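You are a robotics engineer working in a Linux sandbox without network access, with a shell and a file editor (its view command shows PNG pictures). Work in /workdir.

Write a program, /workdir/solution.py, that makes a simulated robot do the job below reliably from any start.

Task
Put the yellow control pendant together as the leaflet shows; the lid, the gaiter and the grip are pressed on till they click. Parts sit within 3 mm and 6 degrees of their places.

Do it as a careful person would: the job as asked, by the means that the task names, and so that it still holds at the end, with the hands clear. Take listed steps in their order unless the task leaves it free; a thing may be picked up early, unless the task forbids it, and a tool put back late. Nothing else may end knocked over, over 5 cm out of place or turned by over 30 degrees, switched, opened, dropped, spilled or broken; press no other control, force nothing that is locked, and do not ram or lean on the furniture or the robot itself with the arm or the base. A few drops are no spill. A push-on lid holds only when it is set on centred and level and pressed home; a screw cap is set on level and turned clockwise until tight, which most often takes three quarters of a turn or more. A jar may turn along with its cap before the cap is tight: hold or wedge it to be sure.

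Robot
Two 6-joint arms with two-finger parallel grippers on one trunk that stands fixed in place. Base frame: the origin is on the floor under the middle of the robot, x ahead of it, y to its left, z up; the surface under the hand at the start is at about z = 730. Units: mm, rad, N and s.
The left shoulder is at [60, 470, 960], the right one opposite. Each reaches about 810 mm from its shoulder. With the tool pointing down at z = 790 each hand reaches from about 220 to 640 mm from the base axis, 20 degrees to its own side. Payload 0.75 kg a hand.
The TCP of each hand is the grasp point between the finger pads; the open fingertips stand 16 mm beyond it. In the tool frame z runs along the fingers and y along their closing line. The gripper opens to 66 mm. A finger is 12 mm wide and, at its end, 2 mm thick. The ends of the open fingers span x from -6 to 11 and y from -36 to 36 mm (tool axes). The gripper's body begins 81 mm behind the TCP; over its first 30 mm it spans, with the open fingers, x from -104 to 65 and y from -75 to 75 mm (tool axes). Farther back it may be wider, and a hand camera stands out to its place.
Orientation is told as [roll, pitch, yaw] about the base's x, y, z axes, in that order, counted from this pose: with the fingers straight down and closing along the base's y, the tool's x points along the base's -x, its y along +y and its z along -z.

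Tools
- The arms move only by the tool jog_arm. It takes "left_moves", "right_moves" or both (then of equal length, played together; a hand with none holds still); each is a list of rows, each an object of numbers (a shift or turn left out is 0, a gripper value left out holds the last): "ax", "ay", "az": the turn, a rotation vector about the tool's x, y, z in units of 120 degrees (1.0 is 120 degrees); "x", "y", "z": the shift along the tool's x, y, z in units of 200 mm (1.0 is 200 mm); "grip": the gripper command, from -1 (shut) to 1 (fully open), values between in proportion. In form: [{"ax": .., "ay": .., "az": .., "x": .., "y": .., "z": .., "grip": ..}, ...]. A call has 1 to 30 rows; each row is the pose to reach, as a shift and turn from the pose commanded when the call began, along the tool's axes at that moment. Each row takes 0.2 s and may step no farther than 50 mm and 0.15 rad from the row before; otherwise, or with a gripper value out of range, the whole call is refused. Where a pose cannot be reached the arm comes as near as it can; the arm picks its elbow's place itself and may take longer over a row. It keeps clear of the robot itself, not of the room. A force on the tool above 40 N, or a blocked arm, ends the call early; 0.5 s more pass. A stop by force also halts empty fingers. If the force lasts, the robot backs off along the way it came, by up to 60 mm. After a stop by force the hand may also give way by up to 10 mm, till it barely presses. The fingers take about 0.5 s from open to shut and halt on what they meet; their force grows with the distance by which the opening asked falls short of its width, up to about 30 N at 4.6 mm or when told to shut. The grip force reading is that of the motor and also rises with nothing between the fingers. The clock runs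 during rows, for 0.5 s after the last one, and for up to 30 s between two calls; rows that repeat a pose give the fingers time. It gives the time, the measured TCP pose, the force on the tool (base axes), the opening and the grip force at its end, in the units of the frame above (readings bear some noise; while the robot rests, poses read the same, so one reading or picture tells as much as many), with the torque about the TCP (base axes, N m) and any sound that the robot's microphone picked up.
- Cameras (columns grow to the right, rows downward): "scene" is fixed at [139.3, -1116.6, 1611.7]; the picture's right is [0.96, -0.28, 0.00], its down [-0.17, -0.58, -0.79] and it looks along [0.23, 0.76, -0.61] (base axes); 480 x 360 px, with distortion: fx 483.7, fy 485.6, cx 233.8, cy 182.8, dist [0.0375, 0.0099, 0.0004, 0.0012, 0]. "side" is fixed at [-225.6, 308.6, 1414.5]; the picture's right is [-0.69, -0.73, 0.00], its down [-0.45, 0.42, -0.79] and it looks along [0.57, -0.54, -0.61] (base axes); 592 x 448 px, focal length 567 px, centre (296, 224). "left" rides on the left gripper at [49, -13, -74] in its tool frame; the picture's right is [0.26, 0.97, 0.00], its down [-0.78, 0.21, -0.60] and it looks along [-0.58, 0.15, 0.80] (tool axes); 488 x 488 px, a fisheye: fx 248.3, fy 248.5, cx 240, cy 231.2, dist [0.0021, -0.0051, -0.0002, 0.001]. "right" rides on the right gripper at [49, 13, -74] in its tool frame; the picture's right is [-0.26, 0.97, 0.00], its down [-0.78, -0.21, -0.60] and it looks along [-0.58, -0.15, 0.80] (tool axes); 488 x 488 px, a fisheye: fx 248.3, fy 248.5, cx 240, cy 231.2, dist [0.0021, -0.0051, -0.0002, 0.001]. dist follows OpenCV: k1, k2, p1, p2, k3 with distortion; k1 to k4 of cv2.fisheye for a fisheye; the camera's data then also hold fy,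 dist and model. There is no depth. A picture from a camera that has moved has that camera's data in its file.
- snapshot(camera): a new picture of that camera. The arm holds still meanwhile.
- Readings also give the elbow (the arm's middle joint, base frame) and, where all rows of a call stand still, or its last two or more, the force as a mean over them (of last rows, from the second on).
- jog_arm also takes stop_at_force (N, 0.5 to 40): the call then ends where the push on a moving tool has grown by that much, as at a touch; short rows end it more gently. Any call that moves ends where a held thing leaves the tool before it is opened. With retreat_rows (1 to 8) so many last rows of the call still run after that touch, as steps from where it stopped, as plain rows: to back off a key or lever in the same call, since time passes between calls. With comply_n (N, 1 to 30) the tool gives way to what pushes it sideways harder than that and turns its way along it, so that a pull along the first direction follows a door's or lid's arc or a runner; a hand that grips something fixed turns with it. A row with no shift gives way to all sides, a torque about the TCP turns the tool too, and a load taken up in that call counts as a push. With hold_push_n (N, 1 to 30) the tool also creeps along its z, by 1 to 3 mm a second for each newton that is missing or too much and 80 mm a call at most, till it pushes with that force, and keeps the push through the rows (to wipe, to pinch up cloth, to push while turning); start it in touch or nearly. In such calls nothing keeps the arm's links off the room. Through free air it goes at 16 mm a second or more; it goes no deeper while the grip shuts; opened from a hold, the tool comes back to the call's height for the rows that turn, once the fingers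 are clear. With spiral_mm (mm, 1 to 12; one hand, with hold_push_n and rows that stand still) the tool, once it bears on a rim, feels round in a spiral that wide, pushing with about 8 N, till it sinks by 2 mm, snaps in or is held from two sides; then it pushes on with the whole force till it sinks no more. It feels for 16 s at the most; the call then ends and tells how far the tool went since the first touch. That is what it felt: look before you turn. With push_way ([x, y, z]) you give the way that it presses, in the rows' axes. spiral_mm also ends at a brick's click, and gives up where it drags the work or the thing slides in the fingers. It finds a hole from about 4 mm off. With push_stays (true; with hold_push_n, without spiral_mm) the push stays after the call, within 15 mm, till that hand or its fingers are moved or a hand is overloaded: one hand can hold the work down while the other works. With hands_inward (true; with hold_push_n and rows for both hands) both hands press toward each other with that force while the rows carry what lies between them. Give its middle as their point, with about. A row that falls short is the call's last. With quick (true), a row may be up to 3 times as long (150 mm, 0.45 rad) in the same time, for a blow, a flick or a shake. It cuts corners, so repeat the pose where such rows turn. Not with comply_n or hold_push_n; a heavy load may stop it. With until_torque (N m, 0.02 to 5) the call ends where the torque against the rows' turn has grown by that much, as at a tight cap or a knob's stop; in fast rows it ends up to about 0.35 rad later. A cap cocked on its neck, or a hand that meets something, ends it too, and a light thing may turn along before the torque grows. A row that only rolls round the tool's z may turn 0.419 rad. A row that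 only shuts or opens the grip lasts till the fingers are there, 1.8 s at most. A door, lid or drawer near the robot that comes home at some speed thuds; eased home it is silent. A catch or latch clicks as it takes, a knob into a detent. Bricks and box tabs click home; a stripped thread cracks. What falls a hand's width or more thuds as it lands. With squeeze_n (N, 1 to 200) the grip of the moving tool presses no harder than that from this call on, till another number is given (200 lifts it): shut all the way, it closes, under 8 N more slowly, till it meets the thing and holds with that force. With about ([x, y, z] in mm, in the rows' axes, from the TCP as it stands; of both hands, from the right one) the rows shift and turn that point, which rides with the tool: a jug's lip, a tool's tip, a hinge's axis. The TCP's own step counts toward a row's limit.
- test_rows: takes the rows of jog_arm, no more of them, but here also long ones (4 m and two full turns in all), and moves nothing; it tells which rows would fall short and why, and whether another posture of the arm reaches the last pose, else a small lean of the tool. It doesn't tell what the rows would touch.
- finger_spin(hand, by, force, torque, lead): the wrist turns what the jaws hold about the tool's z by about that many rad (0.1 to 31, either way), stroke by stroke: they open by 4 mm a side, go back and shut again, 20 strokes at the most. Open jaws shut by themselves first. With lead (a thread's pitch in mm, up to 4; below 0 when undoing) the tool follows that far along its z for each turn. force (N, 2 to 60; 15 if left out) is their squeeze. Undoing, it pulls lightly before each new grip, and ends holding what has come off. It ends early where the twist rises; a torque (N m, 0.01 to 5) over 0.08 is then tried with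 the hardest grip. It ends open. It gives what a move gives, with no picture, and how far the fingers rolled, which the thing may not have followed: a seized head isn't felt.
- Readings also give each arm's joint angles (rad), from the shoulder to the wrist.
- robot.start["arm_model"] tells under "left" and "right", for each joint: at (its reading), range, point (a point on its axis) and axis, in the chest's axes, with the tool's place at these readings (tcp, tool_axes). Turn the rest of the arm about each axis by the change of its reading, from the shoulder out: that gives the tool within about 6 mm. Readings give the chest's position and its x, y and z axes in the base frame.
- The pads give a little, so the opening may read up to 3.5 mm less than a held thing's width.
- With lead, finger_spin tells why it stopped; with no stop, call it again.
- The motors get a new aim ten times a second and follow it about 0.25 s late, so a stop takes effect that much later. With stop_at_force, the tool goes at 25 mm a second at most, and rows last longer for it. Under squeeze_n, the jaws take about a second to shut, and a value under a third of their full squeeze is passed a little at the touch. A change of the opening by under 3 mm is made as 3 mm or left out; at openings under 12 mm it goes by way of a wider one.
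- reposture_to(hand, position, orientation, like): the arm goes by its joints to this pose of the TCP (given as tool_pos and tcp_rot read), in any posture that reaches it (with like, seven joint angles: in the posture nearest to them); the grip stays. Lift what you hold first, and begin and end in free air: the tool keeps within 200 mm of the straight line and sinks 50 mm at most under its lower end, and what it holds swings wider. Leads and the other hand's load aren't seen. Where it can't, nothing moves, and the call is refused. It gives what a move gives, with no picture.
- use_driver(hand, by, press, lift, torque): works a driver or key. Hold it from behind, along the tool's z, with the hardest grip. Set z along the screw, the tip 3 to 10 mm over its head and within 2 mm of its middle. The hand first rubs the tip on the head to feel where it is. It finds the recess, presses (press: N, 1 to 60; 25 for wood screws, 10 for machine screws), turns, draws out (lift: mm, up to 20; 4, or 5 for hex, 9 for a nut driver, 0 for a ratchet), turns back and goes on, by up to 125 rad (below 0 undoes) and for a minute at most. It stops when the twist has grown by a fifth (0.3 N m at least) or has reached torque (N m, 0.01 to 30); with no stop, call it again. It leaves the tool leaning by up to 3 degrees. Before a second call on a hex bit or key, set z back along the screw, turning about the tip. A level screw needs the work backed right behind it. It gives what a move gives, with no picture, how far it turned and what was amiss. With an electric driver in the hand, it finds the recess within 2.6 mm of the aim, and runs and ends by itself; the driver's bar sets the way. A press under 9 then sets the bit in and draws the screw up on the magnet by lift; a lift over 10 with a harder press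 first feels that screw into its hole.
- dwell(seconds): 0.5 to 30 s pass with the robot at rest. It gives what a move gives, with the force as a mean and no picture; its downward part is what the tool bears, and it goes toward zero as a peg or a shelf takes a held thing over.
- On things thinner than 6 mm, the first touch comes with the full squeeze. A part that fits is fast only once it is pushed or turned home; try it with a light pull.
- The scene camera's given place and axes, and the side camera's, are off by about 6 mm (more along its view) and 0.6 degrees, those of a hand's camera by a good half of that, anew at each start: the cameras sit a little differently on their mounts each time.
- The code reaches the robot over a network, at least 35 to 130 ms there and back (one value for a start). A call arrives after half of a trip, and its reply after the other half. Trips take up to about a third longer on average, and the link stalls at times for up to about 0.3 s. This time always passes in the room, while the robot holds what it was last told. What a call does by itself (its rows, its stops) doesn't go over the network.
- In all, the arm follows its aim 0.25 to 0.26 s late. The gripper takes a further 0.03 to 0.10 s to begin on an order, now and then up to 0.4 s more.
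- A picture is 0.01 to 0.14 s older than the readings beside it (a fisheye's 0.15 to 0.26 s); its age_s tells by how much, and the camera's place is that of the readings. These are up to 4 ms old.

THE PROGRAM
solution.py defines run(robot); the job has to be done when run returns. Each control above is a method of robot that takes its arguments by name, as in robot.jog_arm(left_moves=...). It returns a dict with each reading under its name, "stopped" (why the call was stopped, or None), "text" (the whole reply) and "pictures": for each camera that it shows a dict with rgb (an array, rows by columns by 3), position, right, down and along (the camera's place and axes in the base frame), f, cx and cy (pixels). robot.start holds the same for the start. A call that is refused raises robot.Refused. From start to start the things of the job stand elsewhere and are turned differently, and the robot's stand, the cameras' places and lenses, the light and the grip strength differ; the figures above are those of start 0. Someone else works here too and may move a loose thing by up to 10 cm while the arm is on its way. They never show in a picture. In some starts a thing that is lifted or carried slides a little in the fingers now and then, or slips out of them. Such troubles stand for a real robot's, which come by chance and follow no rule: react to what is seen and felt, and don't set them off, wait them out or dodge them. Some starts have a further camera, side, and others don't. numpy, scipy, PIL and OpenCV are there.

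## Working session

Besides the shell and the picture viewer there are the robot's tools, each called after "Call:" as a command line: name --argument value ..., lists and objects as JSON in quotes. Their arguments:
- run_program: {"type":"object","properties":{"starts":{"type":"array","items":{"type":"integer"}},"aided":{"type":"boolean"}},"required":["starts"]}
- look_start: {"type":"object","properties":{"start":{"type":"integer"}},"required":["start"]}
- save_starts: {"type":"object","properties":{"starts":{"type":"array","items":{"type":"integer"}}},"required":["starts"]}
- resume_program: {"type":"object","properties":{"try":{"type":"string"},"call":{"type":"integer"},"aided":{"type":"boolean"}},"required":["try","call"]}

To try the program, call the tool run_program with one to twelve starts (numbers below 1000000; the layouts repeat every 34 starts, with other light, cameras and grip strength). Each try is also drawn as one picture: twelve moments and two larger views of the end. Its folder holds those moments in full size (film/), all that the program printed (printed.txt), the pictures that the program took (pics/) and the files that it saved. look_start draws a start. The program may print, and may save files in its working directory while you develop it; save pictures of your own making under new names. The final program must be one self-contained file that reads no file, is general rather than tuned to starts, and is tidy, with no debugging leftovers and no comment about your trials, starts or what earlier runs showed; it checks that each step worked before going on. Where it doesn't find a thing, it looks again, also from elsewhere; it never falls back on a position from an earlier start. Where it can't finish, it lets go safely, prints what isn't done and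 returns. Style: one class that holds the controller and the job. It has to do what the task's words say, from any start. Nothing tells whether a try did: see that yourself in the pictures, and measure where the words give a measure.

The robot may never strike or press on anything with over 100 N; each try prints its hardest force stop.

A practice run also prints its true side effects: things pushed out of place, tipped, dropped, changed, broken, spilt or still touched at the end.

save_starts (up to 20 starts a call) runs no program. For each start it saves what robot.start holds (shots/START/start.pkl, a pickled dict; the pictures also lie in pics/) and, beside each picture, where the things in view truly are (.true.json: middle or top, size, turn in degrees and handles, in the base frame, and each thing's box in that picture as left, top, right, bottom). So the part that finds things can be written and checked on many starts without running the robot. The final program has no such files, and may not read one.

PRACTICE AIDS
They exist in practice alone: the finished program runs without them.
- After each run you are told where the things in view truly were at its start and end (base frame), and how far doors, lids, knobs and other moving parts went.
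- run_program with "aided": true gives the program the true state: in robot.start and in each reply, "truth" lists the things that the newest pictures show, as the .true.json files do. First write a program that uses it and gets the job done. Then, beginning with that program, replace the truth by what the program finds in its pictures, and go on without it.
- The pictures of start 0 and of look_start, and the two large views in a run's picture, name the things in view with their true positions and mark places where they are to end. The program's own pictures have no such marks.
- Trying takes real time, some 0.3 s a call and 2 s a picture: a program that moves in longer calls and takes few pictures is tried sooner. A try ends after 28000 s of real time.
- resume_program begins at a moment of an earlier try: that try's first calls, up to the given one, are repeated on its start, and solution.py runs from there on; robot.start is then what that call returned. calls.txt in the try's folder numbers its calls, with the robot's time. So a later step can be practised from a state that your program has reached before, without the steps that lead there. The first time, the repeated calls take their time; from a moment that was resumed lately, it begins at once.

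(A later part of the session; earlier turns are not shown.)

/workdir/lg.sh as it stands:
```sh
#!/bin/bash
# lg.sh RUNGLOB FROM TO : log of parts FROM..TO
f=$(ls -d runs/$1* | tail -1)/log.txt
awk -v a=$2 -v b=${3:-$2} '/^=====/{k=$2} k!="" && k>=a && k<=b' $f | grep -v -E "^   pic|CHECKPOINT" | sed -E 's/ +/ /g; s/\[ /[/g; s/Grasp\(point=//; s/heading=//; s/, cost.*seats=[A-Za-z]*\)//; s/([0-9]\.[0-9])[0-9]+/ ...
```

```bash
cd /workdir && ./lg.sh 030 6 10 | grep -v -E "travel|locate |MOVED|load|PLAN|at grasp|closed" | cut -c1-100
```

```text
===== 6 gasket cpu 1
[450.3] aside [-0.1 -0.1 1.1] [-2.8 5.2 3.9]
[493.5] lined up [-0.0 -0.1 71.9] [2.2 3.7 1.4]
 WIDTH 278 right 25.4 -> 50.2 15.8 t 495.1
[495.1] down 40 [-0.3 -0.5 39.3] [0.1 -0.3 1. ] 50.2
 WIDTH 279 right 50.2 -> 53.3 10.3 t 497.2
[497.2] down 12 [-0.1 -0.5 12.3] [-0.7 -0.4 1. ] 53.3
[499.5] down 6 [-1.3 -1.2 5.4] [-0.3 -0.9 1.1] 53.3
[500.5] step 1.4 [-1.4 -1.0 5.0] [-3.5 -3.6 6. ] 53.3
[506.6] wiggle 6 [-0.4 0.2 4.6] [-0.1 -1. 4.5] 53.3
[507.6] step 1.4 [-0.3 0.3 4.7] [0. -1.9 4.1] 53.3
[513.8] wiggle 5 [-0.6 0.2 1.4] [0.1 -1.5 0.2] 53.3
[514.8] step 1.4 [-0.5 0.2 1.4] [0.3 -1.9 -0.4] 53.3
[514.8] end [-0.6 -0.4 0.9]
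[519.8] SEAT gasket 0.9 [-0.4 0.0 -0.7 5.1 -13.2 1.8 ] TRUE [1. 0.2 0.4] yaw 0 tilt 0 at [397.0, -13
[519.8] TROUBLE the gasket lies askew TRUE [1. 0.2 0.4] yaw 0 tilt 0 at [397.0, -133.0, 776.0]
 WIDTH 302 right 54.1 -> 53.4 8.4 t 537.0
[539.4] down 6 [0.1 3.3 9.7] [3.9 3.8 -0.5] 53.4
[540.4] step 1.4 [0.1 3.3 9.5] [2.6 2.6 -1.5] 53.4
[546.5] wiggle 6 [-0.1 3.4 8.1] [3. 4.1 -3.2] 53.4
[547.5] step 1.4 [-0.0 3.4 8.2] [1.7 1.9 -1.9] 53.4
[553.7] wiggle 5 [-0.0 3.3 8.2] [2.5 2. -1.7] 53.4
[554.7] step 0.7 [-0.0 3.3 8.2] [2.2 1.8 -0.7] 53.4
[560.8] wiggle 4 [-0.0 3.2 9.2] [3.4 3.2 -1.8] 53.4
[561.8] step 0.7 [-0.0 3.2 9.3] [2.7 0.6 -0.4] 53.4
[568.0] wiggle 3 [-0.1 3.3 8.8] [1.1 0.6 0. ] 53.4
[569.0] step 0.7 [-0.1 3.3 8.7] [1.3 1.4 -1.1] 53.4
[575.1] wiggle 2 [-1.0 3.2 9.3] [0.2 1.1 -0.8] 53.4
[576.2] step 0.7 [-0.9 3.2 9.3] [-0.4 -0.8 -0.4] 53.4
[582.4] wiggle 1 [-0.5 3.5 8.2] [1.7 0.1 0.7] 53.4
[583.4] step 1.4 [-0.5 3.4 8.1] [0.5 0.3 0.1] 53.4
[589.6] wiggle 0 [-0.5 2.8 8.0] [0.8 -0.3 0.5] 53.4
[590.6] step 0.7 [-0.5 2.7 7.9] [1.1 0.5 1.3] 53.4
[595.3] SEAT gasket 0.9 [-0.3 -0.0 -0.0 1.3 -0.0 2.1] TRUE [-0. 0. 0.4] yaw 0 tilt 0 at [397.0, -134
===== 7 lid cpu 12
[660.2] lined up [0.1 0.4 13.6] [-1.8 1.1 -1.0]
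[661.2] down 9 [0.1 0.4 9.4] [-0.8 -0.4 0.8] 53.1
[662.2] step 1.4 [-0.0 0.3 8.9] [0.1 -0.1 2.1] 53.1
[668.4] wiggle 6 [-0.6 -0.9 4.4 ] [2.5 0.3 0.3] 53.1
[669.3] step 1.4 [-0.6 -0.9 4.3 ] [0.2 -1.1 0.6] 53.1
[675.5] wiggle 5 [-0.7 -0.9 3.2 ] [1.4 0.2 1.2] 53.1
[676.5] step 1.4 [-0.7 -0.9 3.1 ] [1.4 1.3 2.3] 53.1
[679.2] press 12 [0.1 -0.2 -0.5 ] [1.8 -3.0 0.5] [1. -0.3 14.5] 53.1
[680.8] press 20 [0.2 -0.2 -1.2 ] [1.1 -1.9 2.3] [0. -1.6 20.2] 53.1
 SOUND 363 heard: snap
[682.4] press 26 [0.7 -0.1 -1.7] [2.1 -2.9 2.4] [1.1 1.9 25.6] 53.1
[683.8] eased [0.1 0.0 -1.7] [3.2 3.3 6. ]
[683.8] end [-0.6 -0.7 1.3]
[689.0] SEAT lid 0.8 [-0.7 -0. 0.5 -3.5 -11.4 0.3] TRUE [-0. 0. 0.3] yaw 0 tilt 0 at [397.0, -134.0,
===== 8 gaiter cpu 16
[722.0] lined up [0.2 -0.1 55.7] [-2.1 7.0 -3.3]
[723.2] down 40 [1.3 0.4 40.2] [0.8 0.3 0. ] 12.5
[724.4] down 32 [-0.8 -0.4 30.8 ] [0.1 -1.3 1.1] 12.5
[725.4] down 26 [-0.5 0.1 27.3] [0.4 -0.2 0.8] 12.5
[726.3] step 1.4 [-0.0 0.8 25.4 ] [0.4 0.7 0.4] 12.5
[727.3] step 1.4 [-0.2 0.6 24.0] [-0.1 0.5 0.5] 12.5
[728.3] step 1.4 [-0.0 0.9 23.3] [1.4 -0.2 0.3] 12.5
[729.2] step 1.4 [0.0 0.6 22.5] [-0.2 -0.5 1. ] 12.5
[730.2] step 1.4 [-0.1 0.0 20.6 ] [0.4 -0.7 2.3] 12.5
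[731.2] step 1.4 [-0.0 0.0 20.3] [-0.2 -1.1 2.6] 12.5
[737.4] wiggle 6 [-3.5 -0.4 14.7 ] [-1. -1. -0.1] 12.5
[738.4] step 3 [-2.9 -0.3 13.1 ] [-1.1 -1.4 0.7] 12.5
[739.3] step 3 [-1.7 0.3 12.0] [0. 0.4 0.7] 12.5
[745.5] wiggle 5 [-1.5 -0.1 9.1] [0.2 0.8 1. ] 12.5
[746.5] step 3 [-1.1 0.3 8.8] [-1.1 -0.5 1.5] 12.5
[752.6] wiggle 4 [-4.2 -0.3 5.9] [-1.6 -1.1 -0.4] 12.5
[753.6] step 3 [-2.9 0.2 4.7] [-1.1 -0.8 1.9] 12.5
[754.6] step 1.4 [-2.8 0.2 4.7] [-2.1 -2.1 3.6] 12.5
[760.8] wiggle 3 [-0.5 -0.4 2.1] [1.4 -1. 2.9] 12.5
[761.8] step 1.4 [-0.6 -0.4 2.2 ] [2.9 0.1 3. ] 12.5
[764.5] press 12 [-0.1 -0.2 -0.0] [2.1 0.8 2.0] [1.6 -0.3 13.2] 12.2
[766.1] press 20 [-0.1 -0.4 -0.2] [0.7 1.0 -1.8] [1.8 0.1 20.7] 12.2
 SOUND 410 heard: snap
[767.6] press 26 [0.2 -0.9 -1.0] [-0.3 1.0 -1.6 ] [3.9 2.2 26.1] 12.2
[769.0] eased [0.1 -0.7 -1.0] [1.1 -0.8 -0.3]
[769.0] end [-0.1 -0.7 1.1]
[773.9] SEAT gaiter 0.9 [-0.8 0.0 0.3 -1.9 6.4 -0. ] TRUE [-0.3 -0.2 1.1] yaw 6 tilt 0 at [404.0, -9
===== 9 collar cpu 18
[815.0] lined up [0.1 0.4 25.8] [-8.5 2.2 3.8]
[816.1] down 13 [-0.2 0.3 12.5] [0.4 1.8 1.6] 50.2
[817.1] down 7 [0.0 0.5 6.6] [-0.3 -1.4 1.4] 50.2
[818.1] step 1.4 [0.1 0.5 4.4] [0.8 -0.7 0.2] 50.2
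[819.1] step 1.4 [0.0 0.4 4.2] [0.1 0.1 0.2] 50.2
[825.2] wiggle 6 [-1.0 -0.9 1.3] [0.8 -0.4 1.6] 50.2
[826.2] step 1.4 [-1.1 -0.5 1.2] [-0.6 0.1 0.7] 50.2
[832.4] wiggle 5 [-0.9 -0.5 0.0] [-1.5 -1.3 0.5] 50.2
[833.4] step 1.4 [-1.0 -0.7 -0.4] [-0.8 -0.5 0.8] 50.2
[833.4] end [-0.8 -1.1 0.7]
[838.1] SEAT collar 0.8 [-1.2 -0.0 -0.0 1.6 -1.1 0. ] TRUE [-1.5 0.6 1.3] yaw -1 tilt 0 at [403.0, -
===== 10 grip cpu 23
 WIDTH 463 right 21.9 -> 23.5 21.6 t 865.2
[879.1] lined up [-0.0 0.3 18.7] [1.0 -5.9 -1.1]
[880.1] down 17 [0.0 0.1 17.9] [0.1 -0.4 0.5] 23.7
[881.1] step 1.4 [0.0 0.1 15.4] [0. 0.8 1.2] 23.7
[882.1] step 1.4 [-0.2 0.1 13.9 ] [0. 0.8 1.4] 23.7
[883.0] step 1.4 [-0.0 0.0 12.9] [-0.3 0.8 0.6] 23.7
[884.0] step 1.4 [-0.3 0.3 11.7 ] [-0.1 0.5 0.5] 23.7
[885.0] step 1.4 [0.0 0.2 9.4] [1.2 -0.2 0.6] 23.7
[886.0] step 3 [0.0 0.2 7.7 ] [0.4 1.2 1.1] 23.7
[886.9] step 3 [0.2 0.5 3.9] [0.3 0.1 1. ] 23.7
[887.9] step 3 [0.1 0.3 0.2] [0.8 1.6 1.4] 23.7
[888.9] step 1.4 [0.1 0.5 -0.5] [0.2 0.5 2.1] 23.7
[891.6] press 12 [0.2 -0.0 -0.8] [-0.8 -1.9 2.2] [2.9 0.9 14.1] 23.7
 SOUND 483 heard: snap
[893.2] press 20 [0.4 -0.1 -1.8] [-0.8 -0.0 1.3] [2.7 2. 19.1] 23.7
[894.6] eased [0.4 -0.1 -1.8] [1.1 1. 0.5]
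[894.6] end [0.2 0.4 -1.9]
[899.0] SEAT grip 0.9 [0.9 -0.6 -0.0 -12.3 16.8 -0.0] TRUE [-0.5 -0.3 0.5] yaw 0 tilt 0 at [404.0, -
The pendant is put together.
```

```bash
cd /workdir && ls && wc -l src/* && cat solution.py
```

```text
__pycache__
base.py
big.py
cal_006_start9.pkl
case_fit.pkl
det0.pkl
det1.pkl
dv.py
ed.py
eng.py
fit_case.py
fit_finger.py
fitparts.py
kv.py
lg.sh
mos.py
mount9.pkl
o0.txt
o1.txt
old_linkage.py
pics
pv.py
runs
shots
solution.py
src
src_ctx3
src_ctx4
src_ctx5
start0
survey_poses.pkl
sv.py
t1.py
t10.py
t11.py
t12.py
t13.py
t14.py
t15.py
t16.py
t17.py
t18.py
t19.py
t2.py
t20.py
t21.py
t3.py
t4.py
t5.py
t5b.py
t6.py
t7.py
t8.py
t9.py
tab.py
tab.txt
truth_all.pkl
v
  303 src/a_geom.py
   31 src/b_pal.py
  257 src/c_vision.py
  106 src/d_arm.py
  213 src/e_shapes.py
  436 src/f_ctl.py
   86 src/g_plan.py
  252 src/h_job.py
 1684 total
import sys; sys.path.insert(0,'/workdir')
from eng import *
def run(robot): dev_run(robot,'/workdir/runs/029_start105/ck_6.pkl')
```

```bash
cd /workdir && cat src/h_job.py
```

```text
    # ------------------------------------------------------------ handling parts

    def reach_for(self, thing):
        """Bring a hand over a part and see it from close by; gives the plan that holds good then."""
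        kind = thing.kind
        for _ in range(5):
            if thing.pose is None and self.search([thing], self.right.pose[:3, 3]):
                break
            plan, planned = self.plan(thing), thing.pose
            arm, grasp = plan.arm, plan.hold.grasp
            self.note('PLAN', kind.name, arm.side, plan.cost, grasp, np.degrees(lean(plan.hold.pose @ frame(axes=TOOL_DOWN))), None if plan.spot is None else plan.spot[:2, 3])
            self.make_way(arm)
            self.travel(arm, shifted(planned @ plan.first_turn @ plan.hold.pose, (kind.height - grasp.point[2] + 25) * UP), grip=OPEN)
            picture = self.look(arm)
            if not self.locate(thing, picture):
                if self.search([thing], planned[:3, 3]):
                    break
            elif not self.review(picture, thing) and not differ(planned, thing.pose, 12, 0.25):
                return plan
        raise Trouble(f"the {kind.name} was not found")

    def take(self, thing, plan):
        """Pick a part up; one that lies at the very table is taken with the fingertips touching it."""
        arm, kind, grasp = plan.arm, thing.kind, plan.hold.grasp
        pose = thing.pose @ plan.first_turn

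        def tool(height):
            return shifted(pose @ plan.hold.pose, height * UP)

        approach = min(kind.height - grasp.point[2], 14) + 3
        depth = 2.0 if apply(pose, grasp.point)[2] < TABLE_HEIGHT + 2.5 and kind is GASKET else 0.4
        self.glide(arm, tool(approach + 6), grip=grasp.width + 2 * plan.margin)
        self.settle(arm, tool(approach), near=1.2, square=0.02)
        free = arm.force[2]
        for _ in range(2):
            self.slide(arm, (tool(-depth) - arm.pose)[:3, 3] * UP)
            short, touching = (arm.pose - tool(-depth))[2, 3], arm.force[2] > free + 2.2
            self.note('at grasp', (arm.pose - tool(0))[:3, 3], arm.force)
            if touching or short < 0.9:
                break
        if touching:
            self.slide(arm, max(short, 0.5) * UP)
        if short > depth + 3 or not self.grip(arm, 0, squeeze_n=kind.squeeze) or not 0.35 * grasp.width < arm.opening < grasp.width + 2:
            self.note('BAD GRASP', arm.opening)
            plan.hold.cost += 0.4
            self.grip(arm, grasp.width + 2 * plan.margin + 3)
            self.glide(arm, tool(kind.height + 15))
            raise Trouble(f"the fingers got no good hold of the {kind.name}")
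        self.note('closed', arm.opening, self.reply[arm.side + '_grasp_force'], (arm.pose - tool(0))[:3, 3], arm.force)
        nominal = inverse(plan.hold.pose)
        off = apply(inverse(arm.pose) @ pose, grasp.point) - apply(nominal, grasp.point)
        arm.load, thing.pose = Load(thing, shifted(nominal, off * [1, 0, 1]), grasp.width, plan.last_turn), None
        self.follow(arm, [arm.nearest(tool(height)) for height in ((2, 4) if self.threaded(arm) else (3, 12, 30))])
        if not self.see_load(arm, self.look(arm)):
            plan.hold.cost += 0.4
            raise Trouble(f"the {kind.name} does not sit well in the fingers")

    def let_go(self, arm, rise):
        """Open a little and go straight up."""
        load, arm.load = arm.load, None
        load.thing.pose = arm.pose @ load.pose
        self.grip(arm, min(OPEN, max(load.width, arm.opening) + 7))
        self.glide(arm, shifted(arm.pose, rise * UP))

    def set_aside(self, arm, spot):
        """Stand the held part on the table."""
        thing = arm.load.thing

        def tool(height):
            return shifted(spot, height * UP) @ inverse(arm.load.pose)

        self.travel(arm, tool(25))
        picture = self.look(arm)
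        self.see_load(arm, picture)
        if self.review(picture) and clearance(apply(spot, thing.kind.points), self.scene()) < 8:
            raise Trouble(f"the place for the {thing.kind.name} is taken")
        self.settle(arm, tool(8), near=2, square=0.02)
        self.slide(arm, (tool(-1.5) - arm.pose)[:3, 3] * UP)
        self.note('aside', (arm.pose - tool(0))[:3, 3], arm.force)
        self.let_go(arm, thing.kind.height + 15)
        thing.pose = frame([*thing.pose[:2, 3], TABLE_HEIGHT], yaw=heading(thing.pose))

    def put_down(self, arm):
        """Get rid of a held part safely, at the best free spot."""
        load, scene = arm.load, self.scene()
        if self.threaded(arm):
            return self.let_go(arm, load.thing.kind.arrival)
        poses = [spot @ turned for spot in islice(self.free_spots(load.thing, scene), 80) for turned in load.thing.kind.turns]
        ease, pose = best_of((-self.pose_cost(arm, pose @ inverse(load.pose), load.width + 6, 25, scene), pose) for pose in poses)
        if pose is not None and ease > -np.inf:
            return self.set_aside(arm, pose)
        self.slide(arm, (TABLE_HEIGHT - apply(arm.pose @ load.pose, load.thing.kind.points)[:, 2].min()) * UP, stop_at_force=15)
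        return self.let_go(arm, load.thing.kind.height + 15)

    @staticmethod
    def over_seat(arm, height):
        """The tool's pose that holds its part at some height above the seat."""
        return shifted(arm.load.thing.goal @ arm.load.turn, height * UP) @ inverse(arm.load.pose)

    @staticmethod
    def miss(arm):
        """How far the held part is from its seat."""
        return (arm.pose @ arm.load.pose - arm.load.thing.goal)[:3, 3]

    def threaded(self, arm):
        """Whether the hand holds the gasket by its sides round the stick; lifted off again, it would buckle and fall."""
        return arm.load.thing.kind is GASKET and arm.load.width > 50 and np.all(np.abs(self.miss(arm)) < (25, 25, 60))

    def see_work(self, arm):
        """See how the held part and the case stand to each other now."""
        picture, before, load = self.look(arm), self.case.pose, arm.load
        seen = self.see_load(arm, picture)
        if not self.locate(self.case, picture) or differ(before, self.case.pose, 8, 0.08):
            self.case_doubted = True
            raise Trouble("the case is not where it was")
        if not seen or arm.opening < 0.6 * load.width and load.thing.kind is not GASKET:
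            raise Trouble(f"the {load.thing.kind.name} has slid too far in the fingers")

    def line_up(self, arm):
        """Bring the held part exactly over its seat."""
        hover = arm.load.thing.kind.hover
        self.glide(arm, self.over_seat(arm, hover + 6))
        self.settle(arm, self.over_seat(arm, hover), near=1.5)
        self.see_work(arm)
        for _ in range(6):
            error = gap(arm.pose, self.over_seat(arm, hover))
            if norm(self.miss(arm)[:2]) < 0.5 and norm(error[3:]) < 0.012:
                break
            self.correct(arm, arm.pose @ step(0.8 * error))
        self.note('lined up', self.miss(arm), gap(arm.pose, self.over_seat(arm, 0))[3:] * 1e3)

    def feel_down(self, arm):
        """Go down in small steps, and rub the part to and fro where it catches; tells whether it got to its seat."""
        kind, sizes = arm.load.thing.kind, [2, 3, 3, 4, 4, 5, 5]
        stride = 1.4
        while (height := self.miss(arm)[2]) > kind.drop - 0.5:
            if not self.slide(arm, -stride * UP):
                return False
            self.note('step', stride, self.miss(arm), arm.force, arm.opening)
            if height - self.miss(arm)[2] < 0.4 * stride:
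                if self.miss(arm)[2] < kind.drop + (4 if kind.clicks else 1.2 if len(sizes) > 5 else 2.4):
                    break
                if not sizes or not self.wiggle(arm, sizes[0], 0.004 * sizes.pop(0)):
                    return False
                self.note('wiggle', len(sizes), self.miss(arm), arm.force, arm.opening)
            caught = height - self.miss(arm)[2] < 0.7
            stride = 0.7 if caught else 3.0 if 7 < height < kind.entry - 3 else 1.4
        return True

    def lower(self, arm):
        """Ease the held part into its seat and, if it is one that clicks, press it home; tells whether that worked."""
        kind, self.clicked = arm.load.thing.kind, False
        for height in (40, kind.entry + 8, kind.entry + 2):
            if self.miss(arm)[2] > height + 1.5:
                self.slide(arm, height * UP - self.miss(arm) * [0.6, 0.6, 1])
                self.note('down', height, self.miss(arm), arm.force, arm.opening)
            if kind is GASKET and height == kind.entry + 8:
                self.see_work(arm)
        if not self.feel_down(arm):
            return False
        if kind.clicks and not self.clicked:
            self.grip(arm, 0, squeeze_n=200)
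            self.press(arm, (12, 20, 26, 31, 36, 41))
        self.see_load(arm, self.look(arm))
        self.note('end', self.miss(arm))
        return self.clicked if kind.clicks else self.miss(arm)[2] < kind.drop + 4

    def insert(self, thing, plan):
        """Bring the held part to its seat and let go of it there."""
        arm, kind = plan.arm, thing.kind
        if self.threaded(arm):
            arm.load.turn = inverse(thing.goal) @ kind.turned_like(thing.goal, arm.pose @ arm.load.pose)
            self.glide(arm, self.over_seat(arm, kind.entry + 3))
        else:
            across = self.case.pose[:3, 1] * np.sign(self.case.pose[:3, 1] @ (arm.shoulder - self.case.pose[:3, 3]))
            self.travel(arm, shifted(self.over_seat(arm, kind.arrival), across * (70 if kind is LID else 0)))
            self.see_work(arm)
            if kind is LID:
                self.glide(arm, self.over_seat(arm, kind.arrival))
        for _ in range(3):
            if differ(arm.load.pose, inverse(plan.hold.pose), 4, 0.1):
                if self.pose_cost(arm, self.over_seat(arm, kind.drop + 1), arm.load.width + 1, 15, self.scene()) == np.inf:
                    raise Trouble(f"the {kind.name} has slid too far in the fingers")
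            if not self.threaded(arm):
                self.line_up(arm)
            if self.lower(arm) or self.threaded(arm):
                return self.let_go(arm, kind.arrival + 10)
        plan.hold.cost += 0.4
        raise Trouble(f"the {kind.name} does not go into its seat")

    def check_seat(self, arm, thing):
        """See that a part has stayed in its seat, and from then on count it as a piece of the case."""
        kind = thing.kind
        self.grip(arm, OPEN)
        for roll in (None, 0.8, -0.8):
            picture = self.look(arm) if roll is None else self.view(arm, thing.goal[:3, 3], 170, roll=roll)
            if picture and self.locate(self.case, picture) and self.see_on_work(thing, picture) > 0.28:
                break
        else:
            thing.pose = None
            raise Trouble(f"the {kind.name} is not seen in its seat")
        if kind.apart(thing.pose, thing.goal) > kind.tolerance and not (kind.clicks and self.clicked):
            raise Trouble(f"the {kind.name} lies askew")
        if kind is BOARD:
            thing.seat = thing.seat @ step(gap(thing.goal, thing.pose).clip(-0.9, 0.9) * [1, 1, 0, 0, 0, 1])
        self.case.solids += [Moved(solid, inverse(self.case.pose) @ thing.goal) for solid in thing.solids]
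        self.things.remove(thing)

    def fit(self, thing):
        """Take a part to its seat, by way of a better spot on the table if need be."""
        troubles = []
        for _ in range(9):
            try:
                for arm in self.arms:
                    if arm.load:
                        self.put_down(arm)
                if self.case_doubted and self.search([self.case], self.case.pose[:3, 3]):
                    raise Trouble("the case was not found")
                self.case_doubted = False
                plan = self.reach_for(thing)
                self.take(thing, plan)
                if plan.spot is None:
                    self.insert(thing, plan)
                    return self.check_seat(plan.arm, thing)
                self.set_aside(plan.arm, plan.spot @ plan.last_turn)
            except Trouble as trouble:
                self.note('TROUBLE', trouble, self.versus(thing))
                troubles.append(str(trouble))
                if troubles.count(str(trouble)) > (1 if "found" in str(trouble) else 3):
                    break
        raise Trouble(", ".join(dict.fromkeys(troubles)) or f"the {thing.kind.name} could not be brought to its seat")

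    def withdraw(self):
        """Leave the hands empty and clear of the work."""
        for arm in self.arms:
            for action in (self.put_down, self.park):
                try:
                    if arm.load or action == self.park:
                        action(arm)
                except Trouble as trouble:
                    print(f"While withdrawing: {trouble}.")

    def run(self):
        try:
            self.get_ready()
            for part in self.parts:
                self.fit(part)
            print("The pendant is put together.")
        except Trouble as trouble:
            print(f"Stopped: {trouble}. Not fitted:", ", ".join(part.kind.name for part in self.parts if part in self.things))
        self.withdraw()
```

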